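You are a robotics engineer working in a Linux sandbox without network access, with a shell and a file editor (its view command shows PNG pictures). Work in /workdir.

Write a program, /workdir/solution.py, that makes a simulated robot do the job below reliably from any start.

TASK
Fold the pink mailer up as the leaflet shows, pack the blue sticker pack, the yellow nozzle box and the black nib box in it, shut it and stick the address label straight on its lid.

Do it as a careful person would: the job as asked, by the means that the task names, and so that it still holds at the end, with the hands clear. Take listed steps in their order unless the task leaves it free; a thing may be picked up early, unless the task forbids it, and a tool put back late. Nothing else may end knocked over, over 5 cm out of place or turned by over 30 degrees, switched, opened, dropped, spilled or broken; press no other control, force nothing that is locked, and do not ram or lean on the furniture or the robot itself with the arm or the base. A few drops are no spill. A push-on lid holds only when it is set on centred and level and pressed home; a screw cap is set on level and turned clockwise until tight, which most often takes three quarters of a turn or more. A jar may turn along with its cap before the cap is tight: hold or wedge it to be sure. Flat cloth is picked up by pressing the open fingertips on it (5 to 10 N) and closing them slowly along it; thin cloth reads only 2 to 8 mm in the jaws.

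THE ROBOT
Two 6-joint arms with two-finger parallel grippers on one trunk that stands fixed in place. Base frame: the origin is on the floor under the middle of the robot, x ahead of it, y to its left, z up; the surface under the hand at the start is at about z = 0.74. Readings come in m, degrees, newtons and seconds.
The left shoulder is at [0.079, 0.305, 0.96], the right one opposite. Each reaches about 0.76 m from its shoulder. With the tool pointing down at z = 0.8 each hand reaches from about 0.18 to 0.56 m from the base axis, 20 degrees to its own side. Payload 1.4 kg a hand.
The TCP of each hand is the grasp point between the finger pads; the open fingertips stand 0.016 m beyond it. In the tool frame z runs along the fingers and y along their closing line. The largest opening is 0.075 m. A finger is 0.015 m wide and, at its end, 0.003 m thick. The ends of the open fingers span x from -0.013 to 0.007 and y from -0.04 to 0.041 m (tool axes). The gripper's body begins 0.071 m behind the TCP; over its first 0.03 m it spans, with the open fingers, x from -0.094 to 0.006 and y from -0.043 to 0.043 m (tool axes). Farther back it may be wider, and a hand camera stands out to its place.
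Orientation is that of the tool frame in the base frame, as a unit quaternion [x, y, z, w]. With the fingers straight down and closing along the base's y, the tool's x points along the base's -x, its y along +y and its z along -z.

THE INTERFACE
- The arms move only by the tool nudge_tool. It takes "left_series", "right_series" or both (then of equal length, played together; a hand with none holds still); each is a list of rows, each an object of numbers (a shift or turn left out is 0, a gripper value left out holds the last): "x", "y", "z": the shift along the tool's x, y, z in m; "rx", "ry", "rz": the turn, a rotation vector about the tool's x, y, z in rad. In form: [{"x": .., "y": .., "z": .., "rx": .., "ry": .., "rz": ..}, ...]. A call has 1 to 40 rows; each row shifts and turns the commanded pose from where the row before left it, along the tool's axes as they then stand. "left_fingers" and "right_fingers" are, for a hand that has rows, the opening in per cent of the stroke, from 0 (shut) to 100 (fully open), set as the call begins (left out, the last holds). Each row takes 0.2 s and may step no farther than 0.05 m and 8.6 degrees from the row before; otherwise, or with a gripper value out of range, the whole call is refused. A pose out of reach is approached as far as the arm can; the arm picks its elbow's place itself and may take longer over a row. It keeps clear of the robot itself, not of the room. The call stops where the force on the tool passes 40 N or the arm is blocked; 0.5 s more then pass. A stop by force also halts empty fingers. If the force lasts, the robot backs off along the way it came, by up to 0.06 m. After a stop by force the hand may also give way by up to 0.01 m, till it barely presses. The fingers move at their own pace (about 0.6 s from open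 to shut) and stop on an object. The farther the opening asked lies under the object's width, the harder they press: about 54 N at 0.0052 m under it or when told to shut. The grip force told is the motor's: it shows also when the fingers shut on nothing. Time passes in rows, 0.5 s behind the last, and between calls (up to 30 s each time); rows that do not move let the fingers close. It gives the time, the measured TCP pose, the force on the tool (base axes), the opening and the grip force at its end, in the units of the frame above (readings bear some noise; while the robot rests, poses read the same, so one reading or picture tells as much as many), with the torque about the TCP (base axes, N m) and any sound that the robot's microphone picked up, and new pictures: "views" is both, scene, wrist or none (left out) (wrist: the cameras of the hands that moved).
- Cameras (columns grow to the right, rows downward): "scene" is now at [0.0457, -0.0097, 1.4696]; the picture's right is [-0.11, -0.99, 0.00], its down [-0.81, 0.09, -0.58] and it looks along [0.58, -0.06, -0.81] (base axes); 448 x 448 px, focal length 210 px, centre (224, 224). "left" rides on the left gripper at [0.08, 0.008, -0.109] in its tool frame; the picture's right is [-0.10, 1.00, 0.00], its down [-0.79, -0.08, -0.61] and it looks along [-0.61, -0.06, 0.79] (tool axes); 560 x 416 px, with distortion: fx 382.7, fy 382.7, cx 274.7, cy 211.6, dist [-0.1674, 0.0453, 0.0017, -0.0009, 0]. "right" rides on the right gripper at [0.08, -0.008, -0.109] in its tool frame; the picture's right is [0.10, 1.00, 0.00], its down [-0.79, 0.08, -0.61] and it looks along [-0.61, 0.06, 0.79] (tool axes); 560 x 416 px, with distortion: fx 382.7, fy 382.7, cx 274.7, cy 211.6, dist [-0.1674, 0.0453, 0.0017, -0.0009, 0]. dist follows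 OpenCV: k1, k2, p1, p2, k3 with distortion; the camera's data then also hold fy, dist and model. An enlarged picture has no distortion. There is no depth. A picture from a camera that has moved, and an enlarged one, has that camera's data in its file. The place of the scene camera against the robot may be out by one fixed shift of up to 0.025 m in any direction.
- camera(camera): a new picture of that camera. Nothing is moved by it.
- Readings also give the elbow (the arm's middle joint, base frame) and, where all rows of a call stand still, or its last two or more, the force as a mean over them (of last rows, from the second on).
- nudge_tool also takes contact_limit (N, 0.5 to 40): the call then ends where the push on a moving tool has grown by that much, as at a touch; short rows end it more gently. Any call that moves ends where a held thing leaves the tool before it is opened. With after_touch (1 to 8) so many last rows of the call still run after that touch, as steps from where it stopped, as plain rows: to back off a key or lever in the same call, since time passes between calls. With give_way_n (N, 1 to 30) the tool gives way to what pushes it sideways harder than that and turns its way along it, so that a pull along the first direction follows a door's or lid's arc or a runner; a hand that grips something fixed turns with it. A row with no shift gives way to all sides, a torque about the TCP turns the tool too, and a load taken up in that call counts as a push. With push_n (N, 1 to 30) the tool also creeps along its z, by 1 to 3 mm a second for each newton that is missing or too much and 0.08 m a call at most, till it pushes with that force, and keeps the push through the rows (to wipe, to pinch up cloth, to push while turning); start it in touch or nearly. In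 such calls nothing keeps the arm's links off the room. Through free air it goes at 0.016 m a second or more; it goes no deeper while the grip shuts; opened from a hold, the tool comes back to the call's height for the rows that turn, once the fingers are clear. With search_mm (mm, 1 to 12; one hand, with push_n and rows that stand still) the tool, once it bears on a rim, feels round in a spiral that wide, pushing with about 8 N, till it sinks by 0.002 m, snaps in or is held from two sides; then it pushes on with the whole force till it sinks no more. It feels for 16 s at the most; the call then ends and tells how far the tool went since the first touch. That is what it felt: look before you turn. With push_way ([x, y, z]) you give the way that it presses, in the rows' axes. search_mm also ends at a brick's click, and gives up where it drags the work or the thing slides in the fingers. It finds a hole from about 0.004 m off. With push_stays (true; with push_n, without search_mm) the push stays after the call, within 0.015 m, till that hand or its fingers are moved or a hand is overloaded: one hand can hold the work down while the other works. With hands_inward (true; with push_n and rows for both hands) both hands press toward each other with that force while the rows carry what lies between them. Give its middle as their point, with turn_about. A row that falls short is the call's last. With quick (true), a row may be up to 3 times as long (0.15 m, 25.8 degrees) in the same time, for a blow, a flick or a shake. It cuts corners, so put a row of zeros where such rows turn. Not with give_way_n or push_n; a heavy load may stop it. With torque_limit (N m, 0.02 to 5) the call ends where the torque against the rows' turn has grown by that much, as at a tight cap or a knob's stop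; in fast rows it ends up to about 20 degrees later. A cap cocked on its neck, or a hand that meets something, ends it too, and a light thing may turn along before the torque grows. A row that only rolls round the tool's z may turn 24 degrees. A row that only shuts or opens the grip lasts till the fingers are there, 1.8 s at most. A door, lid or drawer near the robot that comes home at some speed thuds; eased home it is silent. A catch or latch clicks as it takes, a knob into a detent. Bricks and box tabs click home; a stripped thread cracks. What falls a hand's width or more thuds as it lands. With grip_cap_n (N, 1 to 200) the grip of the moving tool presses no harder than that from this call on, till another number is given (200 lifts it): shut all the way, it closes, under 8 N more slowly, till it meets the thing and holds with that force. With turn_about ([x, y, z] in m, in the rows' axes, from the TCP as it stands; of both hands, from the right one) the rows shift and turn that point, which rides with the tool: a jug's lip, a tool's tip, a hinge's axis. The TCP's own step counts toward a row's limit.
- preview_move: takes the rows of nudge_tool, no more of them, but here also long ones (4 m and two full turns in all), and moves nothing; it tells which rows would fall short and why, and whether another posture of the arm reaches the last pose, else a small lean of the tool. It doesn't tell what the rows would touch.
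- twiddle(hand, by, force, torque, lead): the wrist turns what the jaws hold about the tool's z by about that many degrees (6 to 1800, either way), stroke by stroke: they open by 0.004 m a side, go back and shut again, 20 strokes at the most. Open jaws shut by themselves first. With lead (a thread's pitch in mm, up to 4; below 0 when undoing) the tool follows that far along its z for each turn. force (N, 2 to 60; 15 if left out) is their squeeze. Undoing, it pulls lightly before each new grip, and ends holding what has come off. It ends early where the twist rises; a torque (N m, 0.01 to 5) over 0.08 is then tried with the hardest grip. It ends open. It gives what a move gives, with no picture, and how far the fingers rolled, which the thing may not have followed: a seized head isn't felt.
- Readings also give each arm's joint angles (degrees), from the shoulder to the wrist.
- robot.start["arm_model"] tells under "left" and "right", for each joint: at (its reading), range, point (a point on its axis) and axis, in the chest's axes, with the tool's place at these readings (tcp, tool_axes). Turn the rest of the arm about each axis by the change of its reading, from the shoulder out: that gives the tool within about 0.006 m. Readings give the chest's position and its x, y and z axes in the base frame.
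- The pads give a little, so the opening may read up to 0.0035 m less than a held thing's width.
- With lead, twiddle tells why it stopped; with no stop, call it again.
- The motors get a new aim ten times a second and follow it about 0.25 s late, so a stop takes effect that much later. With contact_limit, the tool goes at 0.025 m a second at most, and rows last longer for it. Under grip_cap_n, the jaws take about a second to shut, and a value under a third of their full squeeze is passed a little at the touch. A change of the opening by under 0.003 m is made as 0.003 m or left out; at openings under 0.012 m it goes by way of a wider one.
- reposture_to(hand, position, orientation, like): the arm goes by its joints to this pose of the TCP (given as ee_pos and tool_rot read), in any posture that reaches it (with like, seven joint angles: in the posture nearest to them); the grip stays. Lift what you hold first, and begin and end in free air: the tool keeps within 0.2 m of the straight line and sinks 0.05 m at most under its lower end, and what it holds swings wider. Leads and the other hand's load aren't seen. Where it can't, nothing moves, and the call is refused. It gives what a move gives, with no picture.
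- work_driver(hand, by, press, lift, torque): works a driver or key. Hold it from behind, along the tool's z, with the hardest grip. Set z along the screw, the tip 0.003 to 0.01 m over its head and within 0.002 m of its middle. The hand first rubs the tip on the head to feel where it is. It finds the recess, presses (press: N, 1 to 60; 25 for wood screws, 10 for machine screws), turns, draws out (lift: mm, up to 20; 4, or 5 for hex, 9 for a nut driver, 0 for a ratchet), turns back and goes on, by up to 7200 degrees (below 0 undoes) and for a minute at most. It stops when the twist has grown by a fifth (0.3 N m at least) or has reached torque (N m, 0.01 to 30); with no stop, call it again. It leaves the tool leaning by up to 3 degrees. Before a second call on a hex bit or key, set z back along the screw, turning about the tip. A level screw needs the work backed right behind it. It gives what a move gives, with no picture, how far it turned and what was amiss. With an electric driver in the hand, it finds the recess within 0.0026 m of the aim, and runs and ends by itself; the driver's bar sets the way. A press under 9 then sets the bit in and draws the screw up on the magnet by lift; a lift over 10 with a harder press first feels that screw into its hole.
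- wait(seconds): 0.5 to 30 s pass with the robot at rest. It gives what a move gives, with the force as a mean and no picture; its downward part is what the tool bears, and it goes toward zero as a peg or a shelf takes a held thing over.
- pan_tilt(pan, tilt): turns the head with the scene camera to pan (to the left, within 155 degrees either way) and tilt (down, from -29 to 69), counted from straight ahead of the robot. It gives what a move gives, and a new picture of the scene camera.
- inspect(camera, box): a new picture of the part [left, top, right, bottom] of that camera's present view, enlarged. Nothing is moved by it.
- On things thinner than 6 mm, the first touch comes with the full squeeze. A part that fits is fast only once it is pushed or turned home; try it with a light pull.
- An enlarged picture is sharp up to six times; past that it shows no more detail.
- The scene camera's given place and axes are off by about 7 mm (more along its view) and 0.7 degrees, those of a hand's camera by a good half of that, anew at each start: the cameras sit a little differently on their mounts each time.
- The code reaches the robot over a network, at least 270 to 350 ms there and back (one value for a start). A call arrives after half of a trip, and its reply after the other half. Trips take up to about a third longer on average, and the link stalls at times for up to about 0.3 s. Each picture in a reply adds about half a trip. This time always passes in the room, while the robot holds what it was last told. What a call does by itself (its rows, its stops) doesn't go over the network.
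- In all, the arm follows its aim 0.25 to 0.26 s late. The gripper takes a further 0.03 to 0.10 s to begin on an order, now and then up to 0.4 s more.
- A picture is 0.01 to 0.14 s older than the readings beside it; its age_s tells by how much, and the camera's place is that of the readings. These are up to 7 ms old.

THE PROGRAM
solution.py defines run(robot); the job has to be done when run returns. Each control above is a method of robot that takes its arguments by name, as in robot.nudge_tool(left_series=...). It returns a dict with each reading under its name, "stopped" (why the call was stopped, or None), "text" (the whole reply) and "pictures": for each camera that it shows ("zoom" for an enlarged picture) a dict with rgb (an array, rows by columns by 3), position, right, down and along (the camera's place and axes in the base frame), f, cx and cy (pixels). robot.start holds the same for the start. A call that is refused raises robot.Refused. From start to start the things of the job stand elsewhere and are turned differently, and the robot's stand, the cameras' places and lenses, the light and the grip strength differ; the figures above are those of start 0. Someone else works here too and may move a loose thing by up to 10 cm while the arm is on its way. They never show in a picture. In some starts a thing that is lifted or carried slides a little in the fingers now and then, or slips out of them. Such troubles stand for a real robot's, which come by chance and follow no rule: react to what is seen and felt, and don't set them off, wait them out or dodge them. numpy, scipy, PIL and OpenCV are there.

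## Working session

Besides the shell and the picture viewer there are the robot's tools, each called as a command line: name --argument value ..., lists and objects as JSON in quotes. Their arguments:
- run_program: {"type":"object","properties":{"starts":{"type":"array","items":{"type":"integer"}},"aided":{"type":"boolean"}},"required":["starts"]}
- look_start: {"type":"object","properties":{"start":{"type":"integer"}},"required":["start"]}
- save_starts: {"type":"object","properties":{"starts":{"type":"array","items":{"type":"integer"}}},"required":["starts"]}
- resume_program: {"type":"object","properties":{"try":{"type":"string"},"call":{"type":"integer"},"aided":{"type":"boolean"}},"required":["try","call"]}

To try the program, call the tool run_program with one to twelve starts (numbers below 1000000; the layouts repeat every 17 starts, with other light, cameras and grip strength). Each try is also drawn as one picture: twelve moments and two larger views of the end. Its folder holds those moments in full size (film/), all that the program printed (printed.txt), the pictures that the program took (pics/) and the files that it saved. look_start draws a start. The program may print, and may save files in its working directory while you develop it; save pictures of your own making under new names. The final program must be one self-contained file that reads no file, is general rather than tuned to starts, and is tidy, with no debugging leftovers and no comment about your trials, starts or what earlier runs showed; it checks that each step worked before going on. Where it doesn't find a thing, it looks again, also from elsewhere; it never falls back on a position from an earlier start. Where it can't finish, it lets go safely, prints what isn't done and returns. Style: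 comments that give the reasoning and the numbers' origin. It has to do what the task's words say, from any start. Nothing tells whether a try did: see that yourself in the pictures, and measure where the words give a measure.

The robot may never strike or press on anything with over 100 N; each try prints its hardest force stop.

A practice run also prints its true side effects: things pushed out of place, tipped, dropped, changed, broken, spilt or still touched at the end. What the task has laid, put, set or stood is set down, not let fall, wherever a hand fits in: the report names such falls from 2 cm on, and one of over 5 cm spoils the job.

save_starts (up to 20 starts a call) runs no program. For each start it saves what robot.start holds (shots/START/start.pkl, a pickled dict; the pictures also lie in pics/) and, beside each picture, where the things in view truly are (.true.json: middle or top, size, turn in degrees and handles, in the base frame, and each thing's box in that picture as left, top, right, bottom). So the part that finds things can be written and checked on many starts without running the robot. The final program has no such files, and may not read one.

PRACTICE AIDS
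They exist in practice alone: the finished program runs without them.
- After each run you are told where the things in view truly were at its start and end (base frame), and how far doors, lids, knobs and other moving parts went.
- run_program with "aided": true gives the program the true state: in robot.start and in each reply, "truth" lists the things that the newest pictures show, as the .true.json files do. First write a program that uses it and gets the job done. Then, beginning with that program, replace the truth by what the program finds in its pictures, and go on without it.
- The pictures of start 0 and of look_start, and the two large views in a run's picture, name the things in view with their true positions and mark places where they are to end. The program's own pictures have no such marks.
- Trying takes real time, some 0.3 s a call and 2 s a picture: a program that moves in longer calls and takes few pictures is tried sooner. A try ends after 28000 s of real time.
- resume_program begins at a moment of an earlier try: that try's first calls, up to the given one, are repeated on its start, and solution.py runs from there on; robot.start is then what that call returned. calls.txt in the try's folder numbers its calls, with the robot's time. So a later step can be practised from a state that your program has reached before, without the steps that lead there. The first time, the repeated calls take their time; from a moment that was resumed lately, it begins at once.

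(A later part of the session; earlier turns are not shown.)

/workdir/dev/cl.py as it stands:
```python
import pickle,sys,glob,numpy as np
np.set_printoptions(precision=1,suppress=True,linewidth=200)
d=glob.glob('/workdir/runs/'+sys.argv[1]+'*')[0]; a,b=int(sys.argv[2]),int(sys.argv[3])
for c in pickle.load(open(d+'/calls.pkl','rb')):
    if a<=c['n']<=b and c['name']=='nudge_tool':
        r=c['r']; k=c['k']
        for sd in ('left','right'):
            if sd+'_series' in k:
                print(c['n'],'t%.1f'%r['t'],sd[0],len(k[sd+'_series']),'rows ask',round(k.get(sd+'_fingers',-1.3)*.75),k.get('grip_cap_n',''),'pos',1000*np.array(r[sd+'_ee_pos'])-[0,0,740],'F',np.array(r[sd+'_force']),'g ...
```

View /workdir/runs/077_start271/film.png

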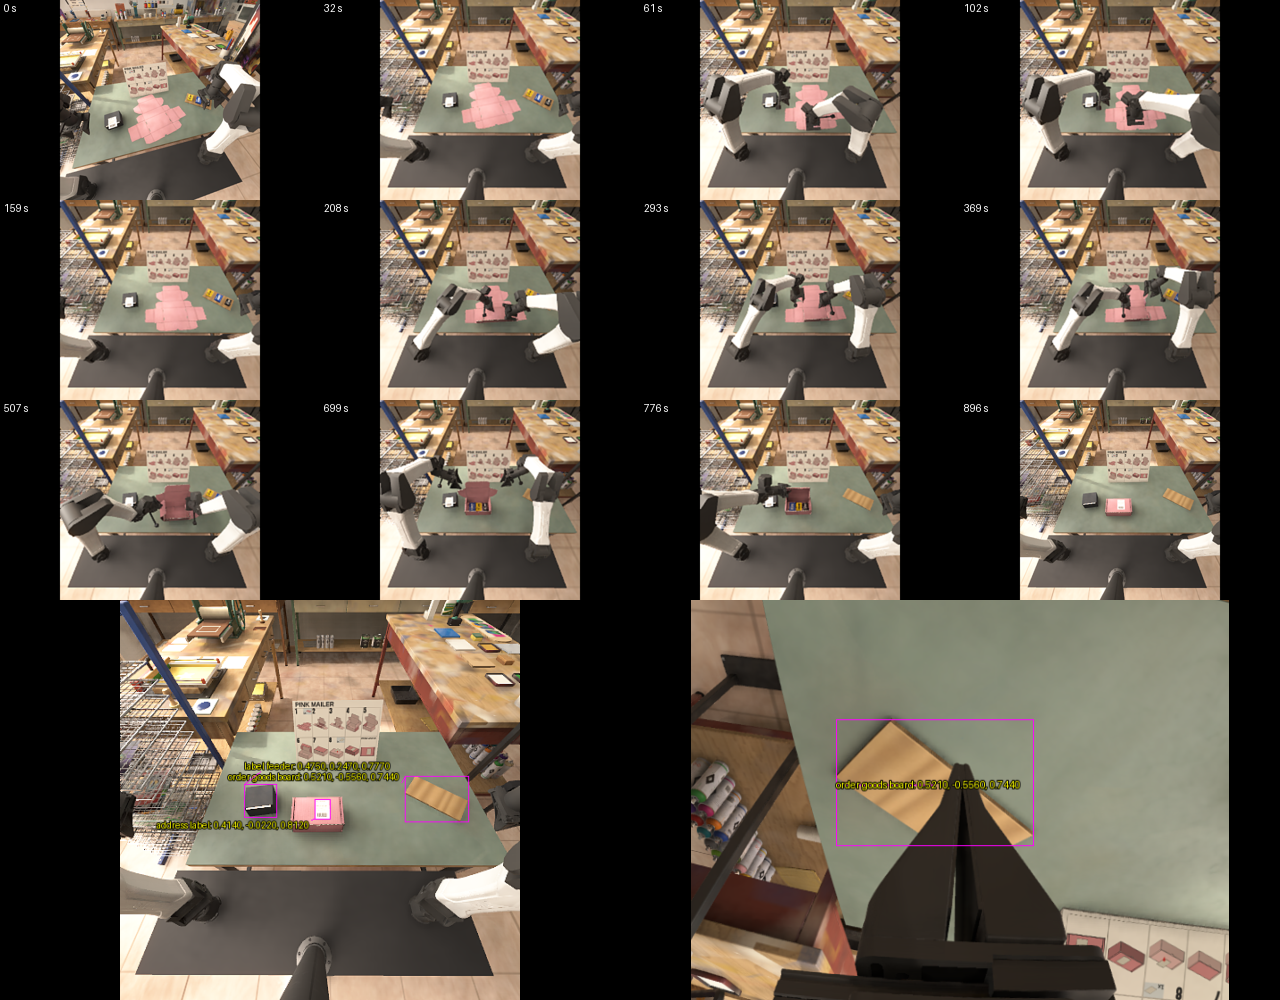

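View /workdir/runs/077_start255/film.png

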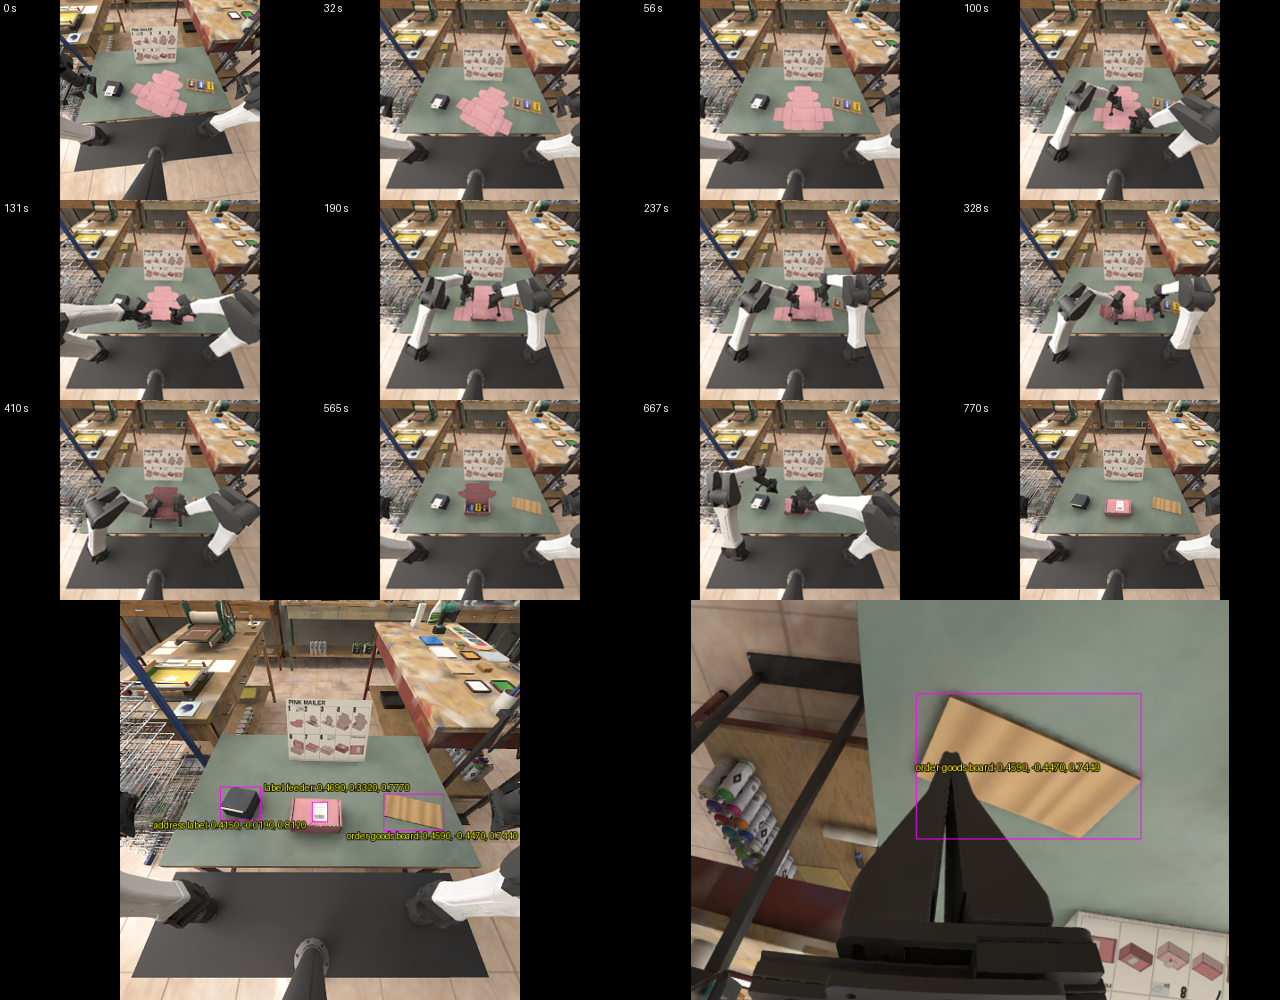

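```bash
cd /workdir && python3 dev/cl.py runs/077_start271 20 82 2>&1 | cut -c1-230 | head -90; cat src/f_fold.py
```

```text
Traceback (most recent call last):
  File "/workdir/dev/cl.py", line 3, in <module>
    d=glob.glob('/workdir/runs/'+sys.argv[1]+'*')[0]; a,b=int(sys.argv[2]),int(sys.argv[3])
      ~~~~~~~~~~~~~~~~~~~~~~~~~~~~~~~~~~~~~~~~~~~^^^
IndexError: list index out of range


PALM = vec(6, 0, -71)                   # the front edge of the gripper's body in the tool frame
WIDE = 64.0                             # the opening at which one finger works and the other is clear
ASTRAY = 14.0                           # how far the blank may lie from its place before the hands lack room


def along_wall(side, tilt):
    """Fingers on either side of a side wall, laid back so far that the palm reaches its ridge."""
    return tool(-V, (-V, 44), (side * U, tilt))


class Folding(Seeing):
    """Steps 2 to 5 of the leaflet."""

    def achieve(self, trouble, done, action, *creases, tries=6):
        """Repeat `action` until a look at the mailer and its `creases` shows that it is `done`.

        An action returns False if it has felt that the creases are as they were.
        """
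        while not done():
            if tries == 0:
                raise Failed(trouble)
            tries -= 1
            self.look(*(() if action() is False else creases))

    def near(self):
        """The hand on whose side the mailer stands."""
        return RIGHT if self.box.origin[1] < 25 else LEFT

    def lift_edge(self, side, edge, inward, length, rot, top=60):
        """Raise a flat flap by friction: a fingertip is pushed against its edge and led along its arc."""
        arm, edge, point = self.rig.arm[side], vec(*edge, 0), finger(rot, -inward, WIDE)

        def at(place, force=ZERO):
            return self.at(place, rot, force, point)

        def arc(angle):
            radial, up = cos(angle) * inward - sin(angle) * Z, sin(angle) * inward + cos(angle) * Z
            return at(start + length * (inward - radial), min(8, 4 + 1.5 * angle) * radial + min(angle / 5, 2) * up)
        for clearance in (6, 8, 4.5):
            clear = edge - clearance * inward
            self.rig.move(side, [at(clear + 25 * Z), at(clear + 8 * Z)], 25, gap=WIDE, hold=1)
            aim = clear + (clear + 8 * Z - self.felt(side))
            self.rig.move(side, at(aim, -8 * Z), 3, hold=1)
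            self.st('touch', side) #dbg
            # The rubber tip sticks to the table till its load is nearly gone. Eased off by half a
            # millimetre a row it then slides into the edge; any faster and it shoots over the card.
            start = aim + self.felt(side)[2] * Z + clearance * inward
            rises = [*np.arange(0, 3.5, 0.5), 3.6, 4.4, 6, 8.5, 12, 17, 22]
            self.rig.move(side, [at(start, 4 * inward - 4 * Z)] + [arc(np.degrees(rise / length)) for rise in rises])
            self.st('22', side, -side) #dbg
            # A tip that has slipped off springs inward by the 17 mm or so that the push bends the arm.
            lifted = (self.felt(side) - edge) @ inward < 13
            if lifted:
                self.rig.move(side, [arc(a) for a in range(26, top + 1, 6)])
                self.st('top', side, -side) #dbg
            away = self.box.rot @ (8 * Z - 30 * inward)
            self.rig.move(side, [arm.aim.moved(force=arm.aim.force / 3), arm.aim.moved(away)], 12)
            if lifted:
                return True
        return False

    def fold_flat(self, side, crease, inward, length, rot, hold, start, push, end=180):
        """Push a flap that rests at `start` over until it lies on the card: only then does it rest upright."""
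        crease, radius, point = vec(*crease, CARD), length - 20, finger(rot, -inward, WIDE)
        # The fingertip lies under the flap, 15 mm down the slanting pad from where the edge touches.
        under = min(15, length * sin(start) + 1) * ((rot[:, 2] @ inward) / -rot[2, 2] * inward - Z)

        def at(place, force=ZERO):
            return self.at(crease + place, rot, force, point)

        def on_edge(angle, force, short=0.0):
            return at(under + length * sin(angle) * Z - (length * cos(angle) + short) * inward, force * inward)

        def on_face(angle, force=0.0):
            return at(radius * (sin(angle) * Z - cos(angle) * inward), force * (sin(angle) * inward + cos(angle) * Z))
        self.rig.move(side, [on_edge(start, 0, 14).moved(height * Z) for height in (40, 16, 7, 3, 0)], 25, gap=WIDE)
        # The tip rises with the flap's edge at first: sliding up the pad it would lock by friction.
        rise = [on_edge(a, push) for a in np.linspace(start + 5, 45, 4)] if start < 40 else []
        self.rig.move(side, [on_edge(start, 0, -1), on_edge(start + 1, 0.6 * push)] + rise, 8)
        self.st('45', side, -side) #dbg
        self.rig.move(side, [on_edge(max(a, start + 1), push * share)
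                             for a, share in ((56, 0.9), (67, 0.75), (78, 0.65))], 10)
        self.st('78', side, -side) #dbg
        self.rig.move(side, [on_face(a, 0.7 * push) for a in range(92, 130, 12)], 10)
        self.st('128', side, -side) #dbg
        flat = [on_face(a) for a in range(140, 170, 12)] + [at(radius * inward + 3 * Z, -8 * Z)]
        self.rig.move(side, flat if end == 180 else on_face(end, 0.7 * push), 10, hold=hold)
        self.st('flat', side, -side) #dbg
        self.rig.move(side, [on_face(a) for a in (min(150, end), 120, 90)]
                      + [at(height * Z - 25 * inward) for height in (radius, 95)], 25)
        self.st('rest', side) #dbg

    def slide_blank(self, target, share=1.2):
        """Two fingertips on the side walls slide and turn the blank. It lags, so they go `share` times as far."""
        way = turn(Z, -wrap(self.box.yaw - target.yaw) / 2) @ U
        rot = {s: target.rot @ tool(-V, (s * U, 12), (-V, 8)) for s in NAME}
        frames = [Frame(*(self.box.origin + k * (target.origin - self.box.origin))[:2],
                        self.box.yaw + k * wrap(target.yaw - self.box.yaw)) for k in np.linspace(0, share, 7)]

        def path(spot):
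            # Nearer than 345 mm the hand meets the robot's mounting plate; it then stands farther back on the wall.
            lack = 345 - min(f.world(spot)[0] for f in frames)
            return [f.world(spot + max(0, min(lack, 52 - spot[1])) * V) for f in frames]
        spots = {s: path(s * 140 * way + CARD * Z) for s in NAME}
        self.hop({s: Pose(p[0] + 10 * Z, rot[s]) for s, p in spots.items()}, 110, {LEFT: 0, RIGHT: 0})
        self.rig.go({s: [Pose(p[0], rot[s]), Pose(p[0], rot[s], -12 * Z)] for s, p in spots.items()}, 6, hold=1)
        # Under this load the middle of the tips reads 2.3 mm over the table when they are on the card.
        for arm in self.rig.arm.values():
            arm.lengthen(np.clip(arm.here().place[2] - 2.3, -4, 4) if not MOCK else 0)
        print('longer', *[round(arm.longer, 1) for arm in self.rig.arm.values()]) #dbg
        slip = {s: self.rig.arm[s].here().place - p[0] for s, p in spots.items()}
        # The card slides on the table at a third of the load; the rubber tips hold three times that.
        pull = {s: 4 * (p[-1] - p[0]) / max(10, np.linalg.norm(p[-1] - p[0])) - 12 * Z for s, p in spots.items()}
        self.rig.go({s: [Pose(q, rot[s], pull[s]) for q in p[1:]] for s, p in spots.items()}, 15)
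        aims = {s: p[-1] for s, p in spots.items()}
        for _ in range(2):
            lag = {s: (spots[s][-1] + slip[s] - self.rig.arm[s].here().place) * (U + V) for s in NAME}
            if max(map(np.linalg.norm, lag.values())) > 3:
                aims = {s: aims[s] + lag[s] for s in NAME}
                self.rig.go({s: Pose(aims[s], rot[s], pull[s]) for s in NAME}, 8)
        ends = {s: self.rig.arm[s].here().place * (U + V) + CARD * Z for s in NAME}
        self.rig.go({s: [Pose(p, rot[s], -12 * Z), Pose(p, rot[s]), Pose(p + 30 * Z, rot[s])]
                     for s, p in ends.items()}, 12)
        self.box = target

    def square_blank(self, target, slack):
        """Slide the blank to `target` unless it lies there already, to within `slack` mm."""
        def miss():
            x, y, _ = abs(self.box.origin - target.origin)
            return max(x, y / 2, 2 * abs(wrap(self.box.yaw - target.yaw)))
        # A short slide can get lost in the arms' give: each further try aims farther, and settles for less.
        for attempt in range(5):
            if miss() < min(slack + 2 * attempt, ASTRAY):
                return
            self.slide_blank(target, 1.2 + 0.5 * attempt * (miss() < 20))
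            self.look()
        if miss() > 3 * ASTRAY:
            raise Failed("the blank does not slide into place")

    def crease_back_ear(self, side):
        out, angle = side * U, self.angles.get(("back ear", side), 0)
        rot = tool(-V, (out, 8), (-V, 4))
        self.take_stand(side, self.at((side * (130 if angle < 10 else 175), 92, 40 + angle), rot),
                        (-side * 35, 45), tool(-V, (-out, 25), (-V, 10)), 22, 100)
        self.st('hold', -side) #dbg
        if angle >= 10 or self.lift_edge(side, (side * 159.5, 92), -out, 60, rot):
            self.fold_flat(side, (side * 100, 92), -out, 60, tool(-V, (out, 22), (-V, 10)), 5, max(16, angle - 8), 3)
            self.angles["back ear", side] = 95
        self.unload(-side)

    def pinch_front(self, side):
        """The front crease is too stiff for a push on the edge alone. So one fingertip stands on the crease,
        the other closes into the thumb notch, and the hand rolls over the first one."""
        # The lean lowers the near fingertip to the table, or well under the card where the wall overhangs it.
        lean = 6 if self.box.origin[0] - 130 < self.table[0][0] else 2
        arm, rot, far = self.rig.arm[side], tool(side * U, (-V, lean)), vec(0, -64, CARD)
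        point = finger(rot, V, OPEN)
        idle = self.at((-side * 200, 0, 150), tool(-V, (-side * U, 15)))
        self.hop({side: self.at(far + 8 * Z, rot, ZERO, point), -side: idle}, 60, {side: OPEN, -side: 0}, hold=1)
        aim = far + (far + 8 * Z - self.felt(side))
        # 20 N bends the wrist enough to level the two tips on table and card.
        middle = aim + rot @ (TIP - point) - 0.7 * Z
        self.rig.move(side, [self.at(aim, rot, ZERO, point), self.at(middle, rot, -20 * Z)], 3, hold=1)
        self.st('press', side) #dbg
        pinched = self.rig.move(side, arm.aim, gap=0, hold=6, grip_cap_n=12) and arm.gap > 55
        self.st('shut', side) #dbg
        if pinched or MOCK:
            point = finger(rot, V, arm.gap if not MOCK else 62)
            pivot = self.box.local(arm.here(point).place)
            self.rig.move(side, [self.at(pivot, turn(-U, a) @ rot, -22 * Z, point)
                                 for a in (1, 2, 3, 4, 6, 8, 10, 12, 15, 18, 21, 25, 30, 35)], hold=8)
            self.st('35', side) #dbg
        self.rig.move(side, arm.aim.moved(), gap=OPEN, hold=2)
        self.rig.move(side, [arm.aim.moved(20 * Z), self.at((0, -95, 75), rot)], 25)
        self.st('rest') #dbg
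        self.angles["front"] = 15

    def fold_front(self, side):
        out, angle = side * U, self.angles.get("front", 0)
        if angle < 8:
            return self.pinch_front(side)
        rot, hold, u = tool(out, (out, 31), (-V, 6)), tool(-V, (V, 3), (-out, 38)), side * 70
        ready = self.at((u, -111 - angle / 2, 50 + angle / 2), rot)
        self.take_stand(side, ready, (side * 3, 28), hold, 30, 60 + angle / 2)
        self.st('hold', -side) #dbg
        holder = self.rig.arm[-side].aim
        self.rig.move(-side, holder.moved(force=holder.force - 4 * self.box.rot @ V))
        self.hint({'front': 90}) #dbg
        self.fold_flat(side, (u, -64), V, 71, rot, 30, 12 if angle < 24 else angle - 3, 8, 138)
        self.unload(-side)
        self.angles["front"] = 81

    def sweep(self, side, crease, along, inward, rot, radius, gap, squeeze, hold):
        """Fold a flap flat in the air. It runs out `along` from the crease and is to turn `inward`."""
        point = finger(rot, inward, gap)
        arc = [self.at(crease + radius * (cos(a) * along + sin(a) * inward), rot, ZERO, point)
               for a in range(-50, 161, 15)]
        self.rig.move(side, arc, 12)
        self.st('swept', side, -side) #dbg
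        self.rig.move(side, self.at(crease - radius * along + 2 * inward, rot), 5, gap=0, hold=hold, grip_cap_n=squeeze)
        self.st('clamped', side, -side) #dbg

    def fold_front_ear(self, side):
        out, angle = side * U, self.angles["front"]
        # The wall can only be folded over again while both of its ears are flat.
        if angle < 70 and max(self.angles.get(("front ear", s), 0) for s in NAME) < 10:
            self.fold_front(self.near())
            return False
        rot, hold = tool(out, (out, 33)), tool(-out, (-out, 33))
        ready = self.at((side * 123, -92, 42), rot, ZERO, finger(rot, V, 52))
        # A finger that comes down on the wall's top edge would unfold it. So the holding hand is centred on that edge,
        # and the other waits above until the wall has been pinched upright.
        self.hop({-side: self.at((-side * 68, -64 - 71 * cos(angle), 90), hold), side: ready.moved(50 * Z)}, 110,
                 {side: 52, -side: WIDE}, hold=1)
        self.rig.move(-side, [self.at((-side * 68, -64 - 71 * cos(angle), 50), hold)], 20)
        self.rig.move(-side, self.at((-side * 68, -64, 50), hold), gap=0, hold=4, grip_cap_n=40)
        self.st('wall held', -side) #dbg
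        folded = self.rig.arm[-side].gap > 1.5 or MOCK
        if folded:
            self.rig.move(side, ready, 25)
            self.sweep(side, vec(side * 100, -64, 42), out, V, rot, 36, 52, 15, 10)
            # The wall alone reads 3 mm in the jaws, and 8 mm with the ear lying on it.
            folded = self.rig.arm[side].gap > 4.5 or MOCK
            self.rig.move(side, self.at((side * 64, -62, 42), rot), gap=52, hold=2)
            self.rig.move(side, [self.at((side * 64, -62, 100), rot)], 20)
        self.rig.grip(-side, WIDE)
        self.st('ear', side) #dbg
        if folded:
            self.angles["front ear", side] = 95
        return bool(folded)

    def raise_side(self, side):
        """Lift a side's inner wall, get under the side and swing it past upright, so that it rests half raised."""
        out, angle = side * U, self.angles.get(("inner", side), 0)
        rot, hold = tool(-V, (out, 8)), tool(-V, (-V, 15), (-out, 18))

        def under(swing):
            place = side * (103 + 118 * cos(swing)), 0, 118 * sin(swing)
            return self.at(place, tool(-V, (out, min(25, 8 + swing / 2))))
        self.take_stand(side, self.at((side * 220, 0, 40 + angle), rot), (-side * 12, -5), hold, 22, 130)
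        self.st('hold', -side) #dbg
        if angle < 12 and not self.lift_edge(side, (side * 249.4, 0), -out, 72, rot):
            return self.unload(-side)
        self.rig.move(side, self.at((side * 262, 0, 95), rot), 25)
        self.rig.grip(side, 0)
        self.rig.move(side, [self.at((side * 262, 0, 14), rot), self.at((side * 252, 0, 7), rot)], 25)
        rot = tool(-V, (out, 25))
        self.st('before', side) #dbg
        self.rig.move(side, [under(a) for a in range(10, 61, 10)], 15)
        self.st(60, side, -side) #dbg
        self.rig.move(side, [under(a) for a in range(70, 101, 10)] + [self.at((side * 62, 0, 100), rot)], 15)
        self.st(110, side, -side) #dbg
        self.rig.move(side, [self.at((side * 110, 0, 118), rot), self.at((side * 170, 0, 105), rot),
                             self.at((side * 200, 0, 105), rot), self.at((side * 200, 0, 160), rot)], 25)
        self.angles.update({("outer", side): 36, ("top", side): 10, ("inner", side): 30})
        self.st('rest', side) #dbg
        self.unload(-side)

    def raise_back(self, side):
        """Swing the back wall upright by its ears, hand over hand. This hand ends up holding it."""
        crease = vec(0, 64, CARD / 2)

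        def on_ear(hand, slant, angle, above=0.0):
            """The hand on its ear, leaning `slant` degrees less than the wall has turned."""
            rot = tool(-V, (-V, angle - slant))
            return self.at(crease + turn(U, angle) @ vec(hand * 99, 38, 38) - above * rot[:, 2], rot)
        # Each grip is a hand, its slant, and the wall's angle before and after: as much as one wrist can turn.
        # The wall stops 5 degrees short of upright, where its end would be in the way of the side's ridge.
        grips = ((side, -6, min(self.angles.get("back", 0), 30), 33), (-side, 19, 32, 57), (side, 44, 56, 85))
        self.hop({hand: on_ear(hand, slant, start, 45) for hand, slant, start, _ in grips[:2]},
                 130, {LEFT: 36, RIGHT: 36})
        for i, (hand, slant, start, end) in enumerate(grips):
            self.rig.move(hand, [on_ear(hand, slant, start, 45), on_ear(hand, slant, start)], 20)
            # A card reads 2 mm in the jaws.
            held = self.rig.grip(hand, 0, grip_cap_n=200) > 1
            held = True if MOCK else held #dbg
            self.st('ear held', hand) #dbg
            if not held:
                self.let_go()
                return False
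            if i:
                self.rig.grip(-hand, 36)
                idle = self.at((-hand * 170, 0, 130), tool(-V, (-V, 30), (-hand * U, 20)))
                self.rig.move(-hand, [on_ear(-hand, grips[i - 1][1], start, 40),
                                      on_ear(-hand, 30, 57, 60) if i == 1 else idle], 25)
            self.hint({'back': (start + end) / 2}) if i == 9 else 0 #dbg
            self.rig.move(hand, [on_ear(hand, slant, a) for a in np.linspace(start, end, 6)[1:]])
            self.hint({'back': end}) #dbg
            self.st('swung', hand) #dbg
        # The push on the ear keeps the floor flat on the table against the crease's spring.
        self.rig.move(side, on_ear(side, 44, 85).moved(force=-14 * Z), hold=1)
        self.st('held', side) #dbg
        return True

    def roll_side(self, side):
        """Raise a side's outer wall and roll its inner wall over the ears, ending with a finger on either side."""
        arm, out = self.rig.arm[side], side * U
        self.rig.heard = ""

        def inner(centre, radius, angle, tilt, push=0.0):
            """The inner fingertip `angle` inward of straight above `centre`, pushing on along its arc."""
            radial, onward = cos(angle) * Z - sin(angle) * out, -sin(angle) * Z - cos(angle) * out
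            rot = along_wall(side, tilt)
            place = 103 * out + 22 * V + centre * Z + radius * radial
            return self.at(place, rot, push * onward, finger(rot, -out, 44) + 6 * U)
        for reach in (36, 44):
            self.hop({side: inner(1.5, 140, -62, 20)}, 135, {side: 44})
            self.st('ready', side, -side) #dbg
            self.hint({(k, side): 90 for k in ('outer', 'top', 'inner')}) #dbg
            self.rig.move(side, [inner(1.5, reach + r, a, tilt, 1.5)
                                 for r, a, tilt in ((80, -52, 24), (74, -35, 32), (70, -15, 40), (70, 0, 40))], 10)
            self.st('up', side, -side) #dbg
            # The last number is the moment in N mm that the two creases of the ridge take at that angle.
            for way in (((1, 25, 40, 110), (1, 50, 40, 155), (0.9, 75, 40, 190)),
                        ((0.85, 100, 38, 210), (0.85, 120, 32, 230))):
                self.rig.move(side, [inner(73, share * reach, a, tilt, moment / reach)
                                     for share, a, tilt, moment in way], reach / 8, hold=1)
                self.st(way[-1][1], side, -side) #dbg
            # A tip that has slipped off the ridge springs outward past the wall.
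            if self.felt(side) @ out < 103 or MOCK:
                break
            self.rig.move(side, arm.here().moved(self.box.rot @ (50 * out + 30 * Z)))
        else:
            raise Failed(f"the {NAME[side]} inner wall does not fold")
        for tilt, gap, z, force in ((14, 32, 42, 3), (0, 26, 30, 1)):
            self.insist(side, self.astride(side, tilt, gap, z, force), 8, gap=gap, hold=1, grip_cap_n=20)
            self.st(tilt, side, -side) #dbg

    def astride(self, side, tilt, gap, z, force):
        """The outer finger lies against a side wall: with its tip, or leaning inward with its face."""
        rot, u = along_wall(side, tilt), 104.5 + max(0.0, -sin(tilt)) * (73 - z)
        return self.at((side * u, 24, z), rot, -force * Z, finger(rot, side * U, gap))

    def lock_side(self, side):
        """Press a rolled side's ridge down until both tabs click into the floor. The hand then holds the wall."""
        arm = self.rig.arm[side]

        def on_ridge(tilt, force, z=76):
            return self.at((side * 99.5, -41, z), along_wall(side, tilt), -force * Z, PALM)
        for _ in range(6):
            # A hard squeeze lays the inner wall flat. Rocking the hand frees a wall whose tabs drag on the floor.
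            for tilt in (-6, 0, -8, 0):
                self.insist(side, self.astride(side, tilt, 16, 29, 0), 8, gap=0, hold=5, grip_cap_n=200)
                self.st('squeezed', side, -side) #dbg
                if arm.gap < 11.5:
                    break
            # Rolling the ridge over takes about 25 N from the palm, which the friction of a grip would bear instead.
            # So the fingers stand 3 mm wider than the three layers, and a twist holds the tabs over their slots.
            for gap in (None, 13):
                self.insist(side, self.astride(side, -8, 12, 29, 0), gap=gap, hold=1)
            self.st('twisted', side, -side) #dbg
            self.insist(side, [on_ridge(-8, 0, 80), on_ridge(-8, 24)], 3, hold=2)
            self.st('palm', side, -side) #dbg
            if "click" not in self.rig.heard:
                # Go up to a reading of 32 N, safely under the 40 N stop, and slowly let off the twist and its rub.
                force = 24 + np.clip(32 - arm.force[2], 0, 12)
                self.insist(side, on_ridge(-8, force), hold=3)
                self.st('harder', side, -side) #dbg
                self.rig.move(side, [on_ridge(tilt, force) for tilt in range(-7, 1)], hold=1)
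                self.st('let off', side, -side) #dbg
            if "click" in self.rig.heard or MOCK:
                self.insist(side, [on_ridge(-4, 24), on_ridge(0, 24)], hold=2)
                self.st('home', side, -side) #dbg
                return self.insist(side, on_ridge(0, 9), gap=5, hold=2, grip_cap_n=20)
            # The tabs have come down on the edge of their slots, from which they slide only without load.
            self.rig.move(side, on_ridge(0, 0, 83), gap=18, hold=1)
            if arm.force[2] > 10:
                # A stop under load leaves the command some 7 mm too low. Clear of the ridge, it is what the arm reads.
                self.rig.move(side, on_ridge(0, 0, 98), 8, hold=1)
                arm.rebase()
                self.rig.move(side, on_ridge(0, 0, 83), 8)
        raise Failed(f"the tabs of the {NAME[side]} wall do not lock")

    def roll_sides(self, holder):
        for _ in range(3):
            if self.raise_back(holder):
                break
            self.look("back")
        else:
            raise Failed("the back wall's ears cannot be taken")
        self.roll_side(-holder)
        self.lock_side(-holder)
        self.unload(holder)
        self.rig.grip(holder, 40)
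        self.st('let go', LEFT, RIGHT) #dbg
        self.roll_side(holder)
        self.lock_side(holder)
        # Both hands now slide the box to where the lid is easiest to reach, on the patch that the blank covered.
        grips = {s: self.rig.arm[s].here() for s in NAME}
        start, self.box = self.box, Frame(410, self.box.origin[1] - np.clip(self.box.origin[1], -145, 145), 0)
        self.rig.go({s: [grip, self.at(start.local(grip.place), start.rot.T @ grip.rot)]
                     for s, grip in grips.items()}, 15, hold=1)
        self.rig.go({s: self.rig.arm[s].aim for s in NAME}, gaps={LEFT: 36, RIGHT: 36}, hold=3)
        self.rig.go({s: self.rig.arm[s].aim.moved(100 * Z) for s in NAME}, 25)
        self.angles = {key: 90.0 for key in PANELS if key != "floor" and "lid" not in lineage(key)} | {"lid": 0.0}
        self.st('rolled', LEFT, RIGHT) #dbg
```

```bash
cd /workdir && cat src/a_motion.py src/d_hands.py src/j_job.py
```

```text
from contextlib import suppress
from functools import partial

import cv2
import numpy as np
from scipy.ndimage import map_coordinates
from scipy.optimize import least_squares
from scipy.spatial.transform import Rotation

# All lengths are in mm, angles in degrees and forces in N. The world frame is the base frame
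# lowered to the table top. The box frame has its origin under the middle of the mailer's floor,
# U to the right along the front wall, V toward the lid and Z up.
U, V, Z = np.eye(3)
ZERO = np.zeros(3)
TABLE = np.array([0.0, 0.0, 740.0])
LEFT, RIGHT = -1, 1                     # a side is the sign of its U coordinate
NAME = {LEFT: "left", RIGHT: "right"}
TIP = np.array([0.0, 0.0, 16.0])        # the fingertips in the tool frame
OPEN = 75.0


class Failed(Exception):
    """A step did not work and cannot be mended."""


def vec(*values):
    return np.array(values, float)


def sin(angle):
    return np.sin(np.radians(angle))


def cos(angle):
    return np.cos(np.radians(angle))


def wrap(angle, period=360.0):
    return (angle + period / 2) % period - period / 2


def cross(a, b):
    """The cross product along the last axis, several times quicker than numpy's for small arrays."""
    return a[..., [1, 2, 0]] * b[..., [2, 0, 1]] - a[..., [2, 0, 1]] * b[..., [1, 2, 0]]


def spin(rotvec):
    """The matrix of a rotation vector in radians."""
    return cv2.Rodrigues(np.asarray(rotvec, float))[0]


def turn(axis, angle):
    return spin(np.radians(angle) * np.asarray(axis, float) / np.linalg.norm(axis))


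def unspin(matrix):
    return Rotation.from_matrix(matrix).as_rotvec()


def tool(camera, *leans):
    """Fingers down with the hand camera toward `camera`; each (way, angle) tips the wrist that way."""
    rot = np.column_stack([camera, cross(-Z, camera), -Z])
    for way, angle in leans:
        rot = turn(cross(Z, way), angle) @ rot
    return rot


def finger(rot, way, gap):
    """The inner edge, in the tool frame, of the tip of the finger that lies toward `way`."""
    return TIP + np.sign(rot[:, 1] @ way) * gap / 2 * V


class Frame:
    """A place and a turn on the table. Yaw 0 is square to the robot, with V pointing ahead."""

    def __init__(self, x, y, yaw):
        self.origin, self.yaw = vec(x, y, 0), yaw
        self.rot = turn(Z, yaw - 90)

    def world(self, points):
        return np.asarray(points) @ self.rot.T + self.origin

    def local(self, points):
        return (np.asarray(points) - self.origin) @ self.rot

    def pose(self, place, rot, force=ZERO, point=TIP):
        return Pose(self.world(place), self.rot @ rot, self.rot @ force, point)


class Pose:
    """The tool's `point` at `place`, turned by `rot` and pushing with `force`, in the world frame."""

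    def __init__(self, place, rot, force=ZERO, point=TIP):
        self.place, self.rot, self.force, self.point = place, rot, force, point

    def at(self, point):
        return self.place + self.rot @ (point - self.point)

    def moved(self, shift=ZERO, force=ZERO):
        return Pose(self.place + shift, self.rot, force, self.point)

    def toward(self, other, share):
        start = self.at(other.point)
        return Pose(start + share * (other.place - start),
                    spin(share * unspin(other.rot @ self.rot.T)) @ self.rot,
                    self.force + share * (other.force - self.force), other.point)


class Arm:
    """One arm: its kinematics, how it truly stands against its readings, and its last command."""

    JOINTS = [0, 1, 3, 4, 5, 6]         # the third of the seven listed joints is fixed
    # N mm per radian, measured by pressing on the table. Commanding the deflection that a force
    # causes lets a soft arm push with a known force and keep its fingertip in place.
    STIFFNESS = 1000 * vec(270, 430, 270, 18, 18, 11)

    def __init__(self, start, side):
        self.name = NAME[side]
        model = start["arm_model"][self.name]
        chest, axes = 1000 * np.array(start["chest position"]) - TABLE, np.array(start["chest axes"])
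        self.home = np.radians(model["at"])[self.JOINTS]
        self.low, self.high = np.radians(model["range"])[self.JOINTS].T
        self.points = 1000 * np.array(model["point"])[self.JOINTS] @ axes + chest
        self.axes = np.array(model["axis"])[self.JOINTS] @ axes
        self.axes /= np.linalg.norm(self.axes, axis=1, keepdims=True)
        self.tcp = 1000 * np.array(model["tcp"]) @ axes + chest
        self.rot = spin(unspin((np.array(model["tool_axes"]) @ axes).T))
        self.offsets = np.zeros(6)      # true joint angles less the read ones
        self.shift = np.zeros(3)        # true place of the shoulder less the modelled one
        self.mount = np.zeros(6)        # the hand camera's error on its mount: shift, rotation vector
        self.longer = 0.0               # how much lower the fingertips touch than the camera showed
        self.read(start)
        self.rebase()

    def read(self, reply):
        self.joints = np.radians(reply[self.name + "_joint angles"])[self.JOINTS]
        self.reading = (1000 * np.array(reply[self.name + "_ee_pos"]) - TABLE,
                        Rotation.from_quat(reply[self.name + "_tool_rot"]).as_matrix())
        self.gap = 1000 * reply[self.name + "_finger_gap"]
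        self.force = np.array(reply[self.name + "_force"])

    def rebase(self):
        """After a stop the robot's command is the pose that it has reached."""
        self.command, self.aim, self.seed = self.reading, self.here(), self.joints + self.offsets

    def chain(self, joints):
        """The TCP, the tool's rotation, and a point and the axis of each joint."""
        rot, shift, points, axes = np.eye(3), ZERO, np.empty((6, 3)), np.empty((6, 3))
        for i in range(6):
            points[i], axes[i] = rot @ self.points[i] + shift, rot @ self.axes[i]
            step = spin(axes[i] * (joints[i] - self.home[i]))
            rot, shift = step @ rot, step @ (shift - points[i]) + points[i]
        return rot @ self.tcp + shift, rot @ self.rot, points, axes

    def true_pose(self, joints, reading):
        """The read pose, corrected by what the joint offsets do to the model."""
        place, rot = self.chain(joints)[:2]
        true_place, true_rot = self.chain(joints + self.offsets)[:2]
        return reading[0] + true_place - place + self.shift, true_rot @ rot.T @ reading[1]

    def here(self, point=TIP):
        place, rot = self.true_pose(self.joints, self.reading)
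        return Pose(place + rot @ point, rot, ZERO, point)

    def lengthen(self, error):
        self.longer, self.shift = self.longer + error, self.shift - error * Z
        self.aim = self.aim.moved(-error * Z, self.aim.force)

    def solve(self, pose, seed=None, margin=1.0):
        """True joint angles for a pose, `margin` degrees inside their limits, and the miss in mm."""
        joints = self.seed if seed is None else seed
        target, room = pose.at(ZERO) - self.shift, np.radians(margin)
        for _ in range(40):
            place, rot, points, axes = self.chain(joints)
            error = np.r_[target - place, 200 * unspin(pose.rot @ rot.T)]
            if np.linalg.norm(error) < 0.02:
                break
            jacobian = np.r_[cross(axes, place - points).T, 200 * axes.T]
            step = jacobian.T @ np.linalg.solve(jacobian @ jacobian.T + 50 * np.eye(6), error)
            joints = np.clip(joints + step / max(1, np.abs(step).max() / 0.4),
                             self.low + self.offsets + room, self.high + self.offsets - room)
        return joints, np.linalg.norm(error)

    def order(self, pose):
        """The pose to command, in the robot's own terms, so that the tool truly gets to `pose`."""
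        self.seed, self.miss = self.solve(pose)
        if self.miss > 1:               # at a joint's limit the search can stray; start it afresh
            self.seed, self.miss = min((self.seed, self.miss), self.solve(pose, self.home), key=lambda found: found[1])
        points, axes = self.chain(self.seed)[2:]
        bend = cross(axes, pose.place - self.shift - points) @ pose.force / self.STIFFNESS
        return self.chain(np.clip(self.seed - self.offsets + bend, self.low + 0.01, self.high - 0.01))[:2]


def as_series(rows):
    return [dict(zip(("x", "y", "z", "rx", "ry", "rz"), map(float, row))) for row in rows]


class Rig:
    """Both arms and the cameras, moved through lists of poses."""

    def __init__(self, robot):
        self.robot = robot
        self.arm = {side: Arm(robot.start, side) for side in NAME}
        self.reply = robot.start
        self.heard = ""
        self.adrift = set()             # hands whose command is only roughly known since a stop
        self.slack = {}                 # holds that a stop has undone, to be taken up before the next move

    def take(self, reply):
        self.reply = reply
        self.heard += reply["text"]
        for arm in self.arm.values():
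            arm.read(reply)
        return reply

    def rows(self, ways, step):
        """Commands for each hand along its way; the hands reach their n-th poses together."""
        commands = {side: [self.arm[side].command] for side in ways}
        for i in range(max(map(len, ways.values()))):
            legs = {side: (self.arm[side].aim, way[min(i, len(way) - 1)]) for side, way in ways.items()}
            count = 1
            for a, b in legs.values():
                length = max(np.linalg.norm(b.at(p) - a.at(p)) for p in (ZERO, b.point))
                angle = np.degrees(np.linalg.norm(unspin(b.rot @ a.rot.T)))
                # Forces are ramped by 5 N a row, so that the arm does not ring.
                count = max(count, length / step, angle / 7.5, np.linalg.norm(b.force - a.force) / 5)
            count = int(np.ceil(count - 1e-6))
            for k in range(1, count + 1):
                for side, (a, b) in legs.items():
                    commands[side].append(self.arm[side].order(a.toward(b, k / count)))
                    self.arm[side].aim = b
        rows = {side: [] for side in ways}
        for k in range(len(commands[side]) - 1):
            legs = {side: (*c[k], c[k + 1][0] - c[k][0], unspin(c[k][1].T @ c[k + 1][1]))
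                    for side, c in commands.items()}
            # A row may step 50 mm and 8.6 degrees (0.15 rad) at most.
            parts = int(max(max(np.linalg.norm(d) / 49, np.linalg.norm(w) / 0.147)
                            for _, _, d, w in legs.values())) + 1
            for side, (_, rot, shift, twist) in legs.items():
                for j in range(parts):
                    local = (rot @ spin(twist * j / parts)).T @ shift / 1000
                    rows[side].append(np.r_[local, twist] / parts)
        return rows

    def go(self, ways, step=45.0, gaps=None, hold=0, views=None, **options):
        """Move along `ways` (side: a pose or a list of them) at `step` mm a row, then rest `hold` rows.

        `gaps` (side: opening) are set as the move begins. Returns whether the move ran to its end.
        """
        slack, self.slack = {side: pose for side, pose in self.slack.items() if side not in ways}, {}
        if slack:
            self.go(slack)
        ways = {side: way if isinstance(way, list) else [way] for side, way in ways.items()}
        rows = {side: r + [np.zeros(6)] * hold for side, r in self.rows(ways, step).items()}
        total = len(next(iter(rows.values())))
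        for first in range(0, total, 40):
            call = dict(options, views=views) if views and first + 40 >= total else dict(options)
            for side, series in rows.items():
                arm, series = self.arm[side], series[first:first + 40]
                call[arm.name + "_series"] = as_series(series)
                if gaps and side in gaps:
                    call[arm.name + "_fingers"] = float(np.clip(100 * gaps[side] / OPEN, 0, 100))
                for row in series:
                    place, rot = arm.command
                    arm.command = place + rot @ (1000 * row[:3]), rot @ spin(row[3:])
            reply = self.take(self.robot.nudge_tool(**call))
            if reply["stopped"] or "hand out of reach" in reply["text"]:
                # Either ends the call for both hands. A stop also resets the command of a hand that stood still.
                for side in NAME if reply["stopped"] else ways:
                    if side not in ways and self.arm[side].aim.force.any():
                        self.slack[side] = self.arm[side].aim
                    self.arm[side].rebase()
                    self.adrift.add(side)
                rest = {} if reply["stopped"] else self.past_corner(ways)
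                return bool(rest) and self.go(rest, step, gaps, hold, views, **options)
        return True

    def past_corner(self, ways):
        """What is left of the ways, if the hands have only just fallen short of one of their corners."""
        count = max(map(len, ways.values()))
        ways = {side: way + way[-1:] * (count - len(way)) for side, way in ways.items()}
        misses = np.max([[np.linalg.norm(self.arm[side].here(pose.point).place - pose.place) for pose in way]
                         for side, way in ways.items()], 0)
        after = misses.argmin() + 1
        return {side: way[after:] for side, way in ways.items()} if misses.min() < 45 and after < count else {}

    def anchor(self, side):
        """Tell a hand in free air its command outright. Rows are relative, so a command
        that a stop has turned by 3 degrees would be 20 mm out at the end of a long move."""
        arm = self.arm[side]
        place, rot = arm.command
        with suppress(self.robot.Refused):
            self.take(self.robot.reposture_to(hand=arm.name, position=((place + TABLE) / 1000).tolist(),
                                              orientation=Rotation.from_matrix(rot).as_quat().tolist(),
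                                              like=self.reply[arm.name + "_joint angles"]))
            self.adrift.discard(side)

    def reaches(self, side, way):
        """Whether the robot, which also minds its own body, could take a hand along a way."""
        arm = self.arm[side]
        seed, commands = arm.seed, [arm.command]
        for a, b in zip([arm.aim] + way, way):
            commands += [arm.order(a.toward(b, share)) for share in (0.25, 0.5, 0.75, 1)]
        arm.seed = seed
        rows = [np.r_[rot.T @ (next_place - place) / 1000, unspin(rot.T @ next_rot)]
                for (place, rot), (next_place, next_rot) in zip(commands, commands[1:])]
        return "short" not in self.robot.preview_move(**{arm.name + "_series": as_series(rows)})["text"]

    def move(self, side, way, step=45.0, gap=None, **options):
        return self.go({side: way}, step, None if gap is None else {side: gap}, **options)

    def grip(self, side, gap, hold=3, **options):
        """Set the opening without moving. Returns the opening reached."""
        self.move(side, self.arm[side].aim, gap=gap, hold=hold, **options)
        return self.arm[side].gap


class Hands:
    """Moves that all steps share. Places are in the box frame."""

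    def at(self, place, rot, force=ZERO, point=TIP):
        return self.box.pose(vec(*place), rot, force, point)

    def felt(self, side):
        """Where the point that the hand was last aimed by has got to."""
        arm = self.rig.arm[side]
        return self.box.local(arm.here(arm.aim.point).place)

    def way_to(self, side, pose, height):
        """Straight up to `height`, across and down to `pose`."""
        now = self.rig.arm[side].aim
        rise = [p.moved(max(0.0, height - p.at(TIP)[2]) * Z) for p in (now, pose)]
        return rise + [pose]

    def hop(self, poses, height, gaps=None, **options):
        for side, pose in poses.items():
            arm = self.rig.arm[side]
            # A free arm sags by 10 mm at most; farther off, its command is not what it is taken to be.
            strayed = np.linalg.norm(arm.reading[0] - arm.command[0]) > 20 and not arm.aim.force.any()
            if strayed or side in self.rig.adrift:
                self.rig.move(side, self.way_to(side, pose, height)[0])
                self.rig.anchor(side)
        return self.rig.go({side: self.way_to(side, pose, height) for side, pose in poses.items()},
                           gaps=gaps, **options)

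    def unload(self, side):
        """End a push before the hand leaves, or its sprung-back arm would drag the card."""
        return self.rig.move(side, self.rig.arm[side].aim.moved())

    def insist(self, side, pose, step=45.0, **options):
        """A move with card in the fingers. Card that gives way counts as a lost hold and stops the call."""
        return any(self.rig.move(side, pose, step, **options) for _ in range(3))

    def let_go(self):
        """End all pushes, open the fingers and draw them back out of the work."""
        arms = self.rig.arm
        self.rig.go({s: arm.here() for s, arm in arms.items()})
        self.rig.go({s: arm.aim for s, arm in arms.items()}, gaps={s: arm.gap + 25 for s, arm in arms.items()}, hold=3)
        self.rig.go({s: arm.aim.moved(60 * Z - 30 * arm.aim.rot[:, 2]) for s, arm in arms.items()}, 20)

    def take_stand(self, side, pose, place, rot, force, height):
        """This hand goes to `pose`; the other holds the card down at `place` with its shut fingertips."""
        work, hold = self.way_to(side, pose, height), self.way_to(-side, self.at((*place, 14), rot), height)
        # The working hand makes room before the other comes in.
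        self.rig.go({side: work, -side: hold[:1] + hold}, gaps={side: WIDE, -side: 0})
        self.st('hop') #dbg
        self.press(-side, place, rot, force)

    def press(self, side, place, rot, force):
        arm = self.rig.arm[side]
        self.rig.move(side, [self.at((*place, 8), rot), self.at((*place, CARD), rot, -5 * Z)], 6, hold=1)
        self.rig.move(side, self.at((*place, self.felt(side)[2]), rot, (4 - force) * Z))
        # Joint friction can stop the tips 2 mm short of the card, and at 5 N a mm that takes half of the push.
        for _ in range(2):
            if arm.force[2] < 0.6 * force and not MOCK:
                self.rig.move(side, arm.aim.moved(force=arm.aim.force - min(9, 0.8 * force - arm.force[2]) * Z))


class Job(Labelling):
    def __init__(self, robot):
        self.rig = Rig(robot)
        self.scene_error, self.angles, self.places = np.zeros(6), {}, {}

    def bend(self, crease, least, action, *others, tries=6):
        """Repeat `action` until a crease rests at `least` degrees or more."""
        name = crease if isinstance(crease, str) else f"{NAME[crease[1]]} {crease[0]}"
        self.achieve(f"the {name} panel is not folded", lambda: self.angles.get(crease, 0) >= least,
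                     action, crease, *others, tries=tries)

    def lay_out(self):
        self.station = choose_place(self.scene, self.box, self.table[0][0], self.places["address label"],
                                    [self.places[name] for name in GOODS]) if not MOCK else Frame(*MOCK_BOX)
        print('station', self.table, self.station.origin, self.station.yaw) #dbg
        self.slide_blank(self.station)
        self.look()
        self.square_blank(self.station, 6)

    def flat_step(self, crease, least, action, *others, tries=6):
        """As long as both sides lie flat, a blank that has strayed can be slid back first."""
        def attempt():
            if max(self.angles.get((name, s), 0) for name in ("outer", "inner") for s in NAME) < 10:
                self.square_blank(self.station, ASTRAY)
            return action()
        self.bend(crease, least, attempt, *others, tries=tries)

    def roll(self):
        self.roll_sides(self.near())
        self.look()

    def shut(self):
        self.bend("lid", 82, self.shut_lid, "tuck")

    def give_up(self):
        """Set down what is being carried, let go and clear the work."""
        arm = self.rig.arm[RIGHT]
        if arm.gap > 30 and self.rig.reply["right_gripper_force"] > 5:
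            self.rig.move(RIGHT, arm.here().moved((5 - arm.here().place[2]) * Z), 10, contact_limit=10)
        self.let_go()
        self.park()

    def steps(self):
        """The leaflet's steps, each as a name and what is to be done."""
        def sides(name, crease, least, action, *others):
            return [(name.format(NAME[s]), partial(self.flat_step, (crease, s), least, partial(action, s),
                                                   *[(other, s) for other in others])) for s in NAME]
        return [
            ("find the things", self.survey),
            ("lay the blank out", self.lay_out),
            ("fold the front wall",
             partial(self.flat_step, "front", 70, lambda: self.fold_front(self.near()), tries=8)),
            *sides("fold the {} front ear", "front ear", 78, self.fold_front_ear),
            *sides("fold the {} back ear", "back ear", 78, self.crease_back_ear),
            *sides("raise the {} side", "outer", 22, self.raise_side, "inner"),
            ("lock the side walls", self.roll),
            ("pack the goods", self.pack),
            *[(f"fold the {NAME[s]} wing", partial(self.bend, ("wing", s), 80, partial(self.fold_wing, s)))
              for s in (RIGHT, LEFT)],
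            ("fold the tuck", partial(self.bend, "tuck", 35, lambda: self.fold_tuck(-self.near()))),
            ("shut the lid", self.shut),
            ("stick the label on", self.label_lid),
            ("see that the lid has stayed shut", self.shut),
        ]
```

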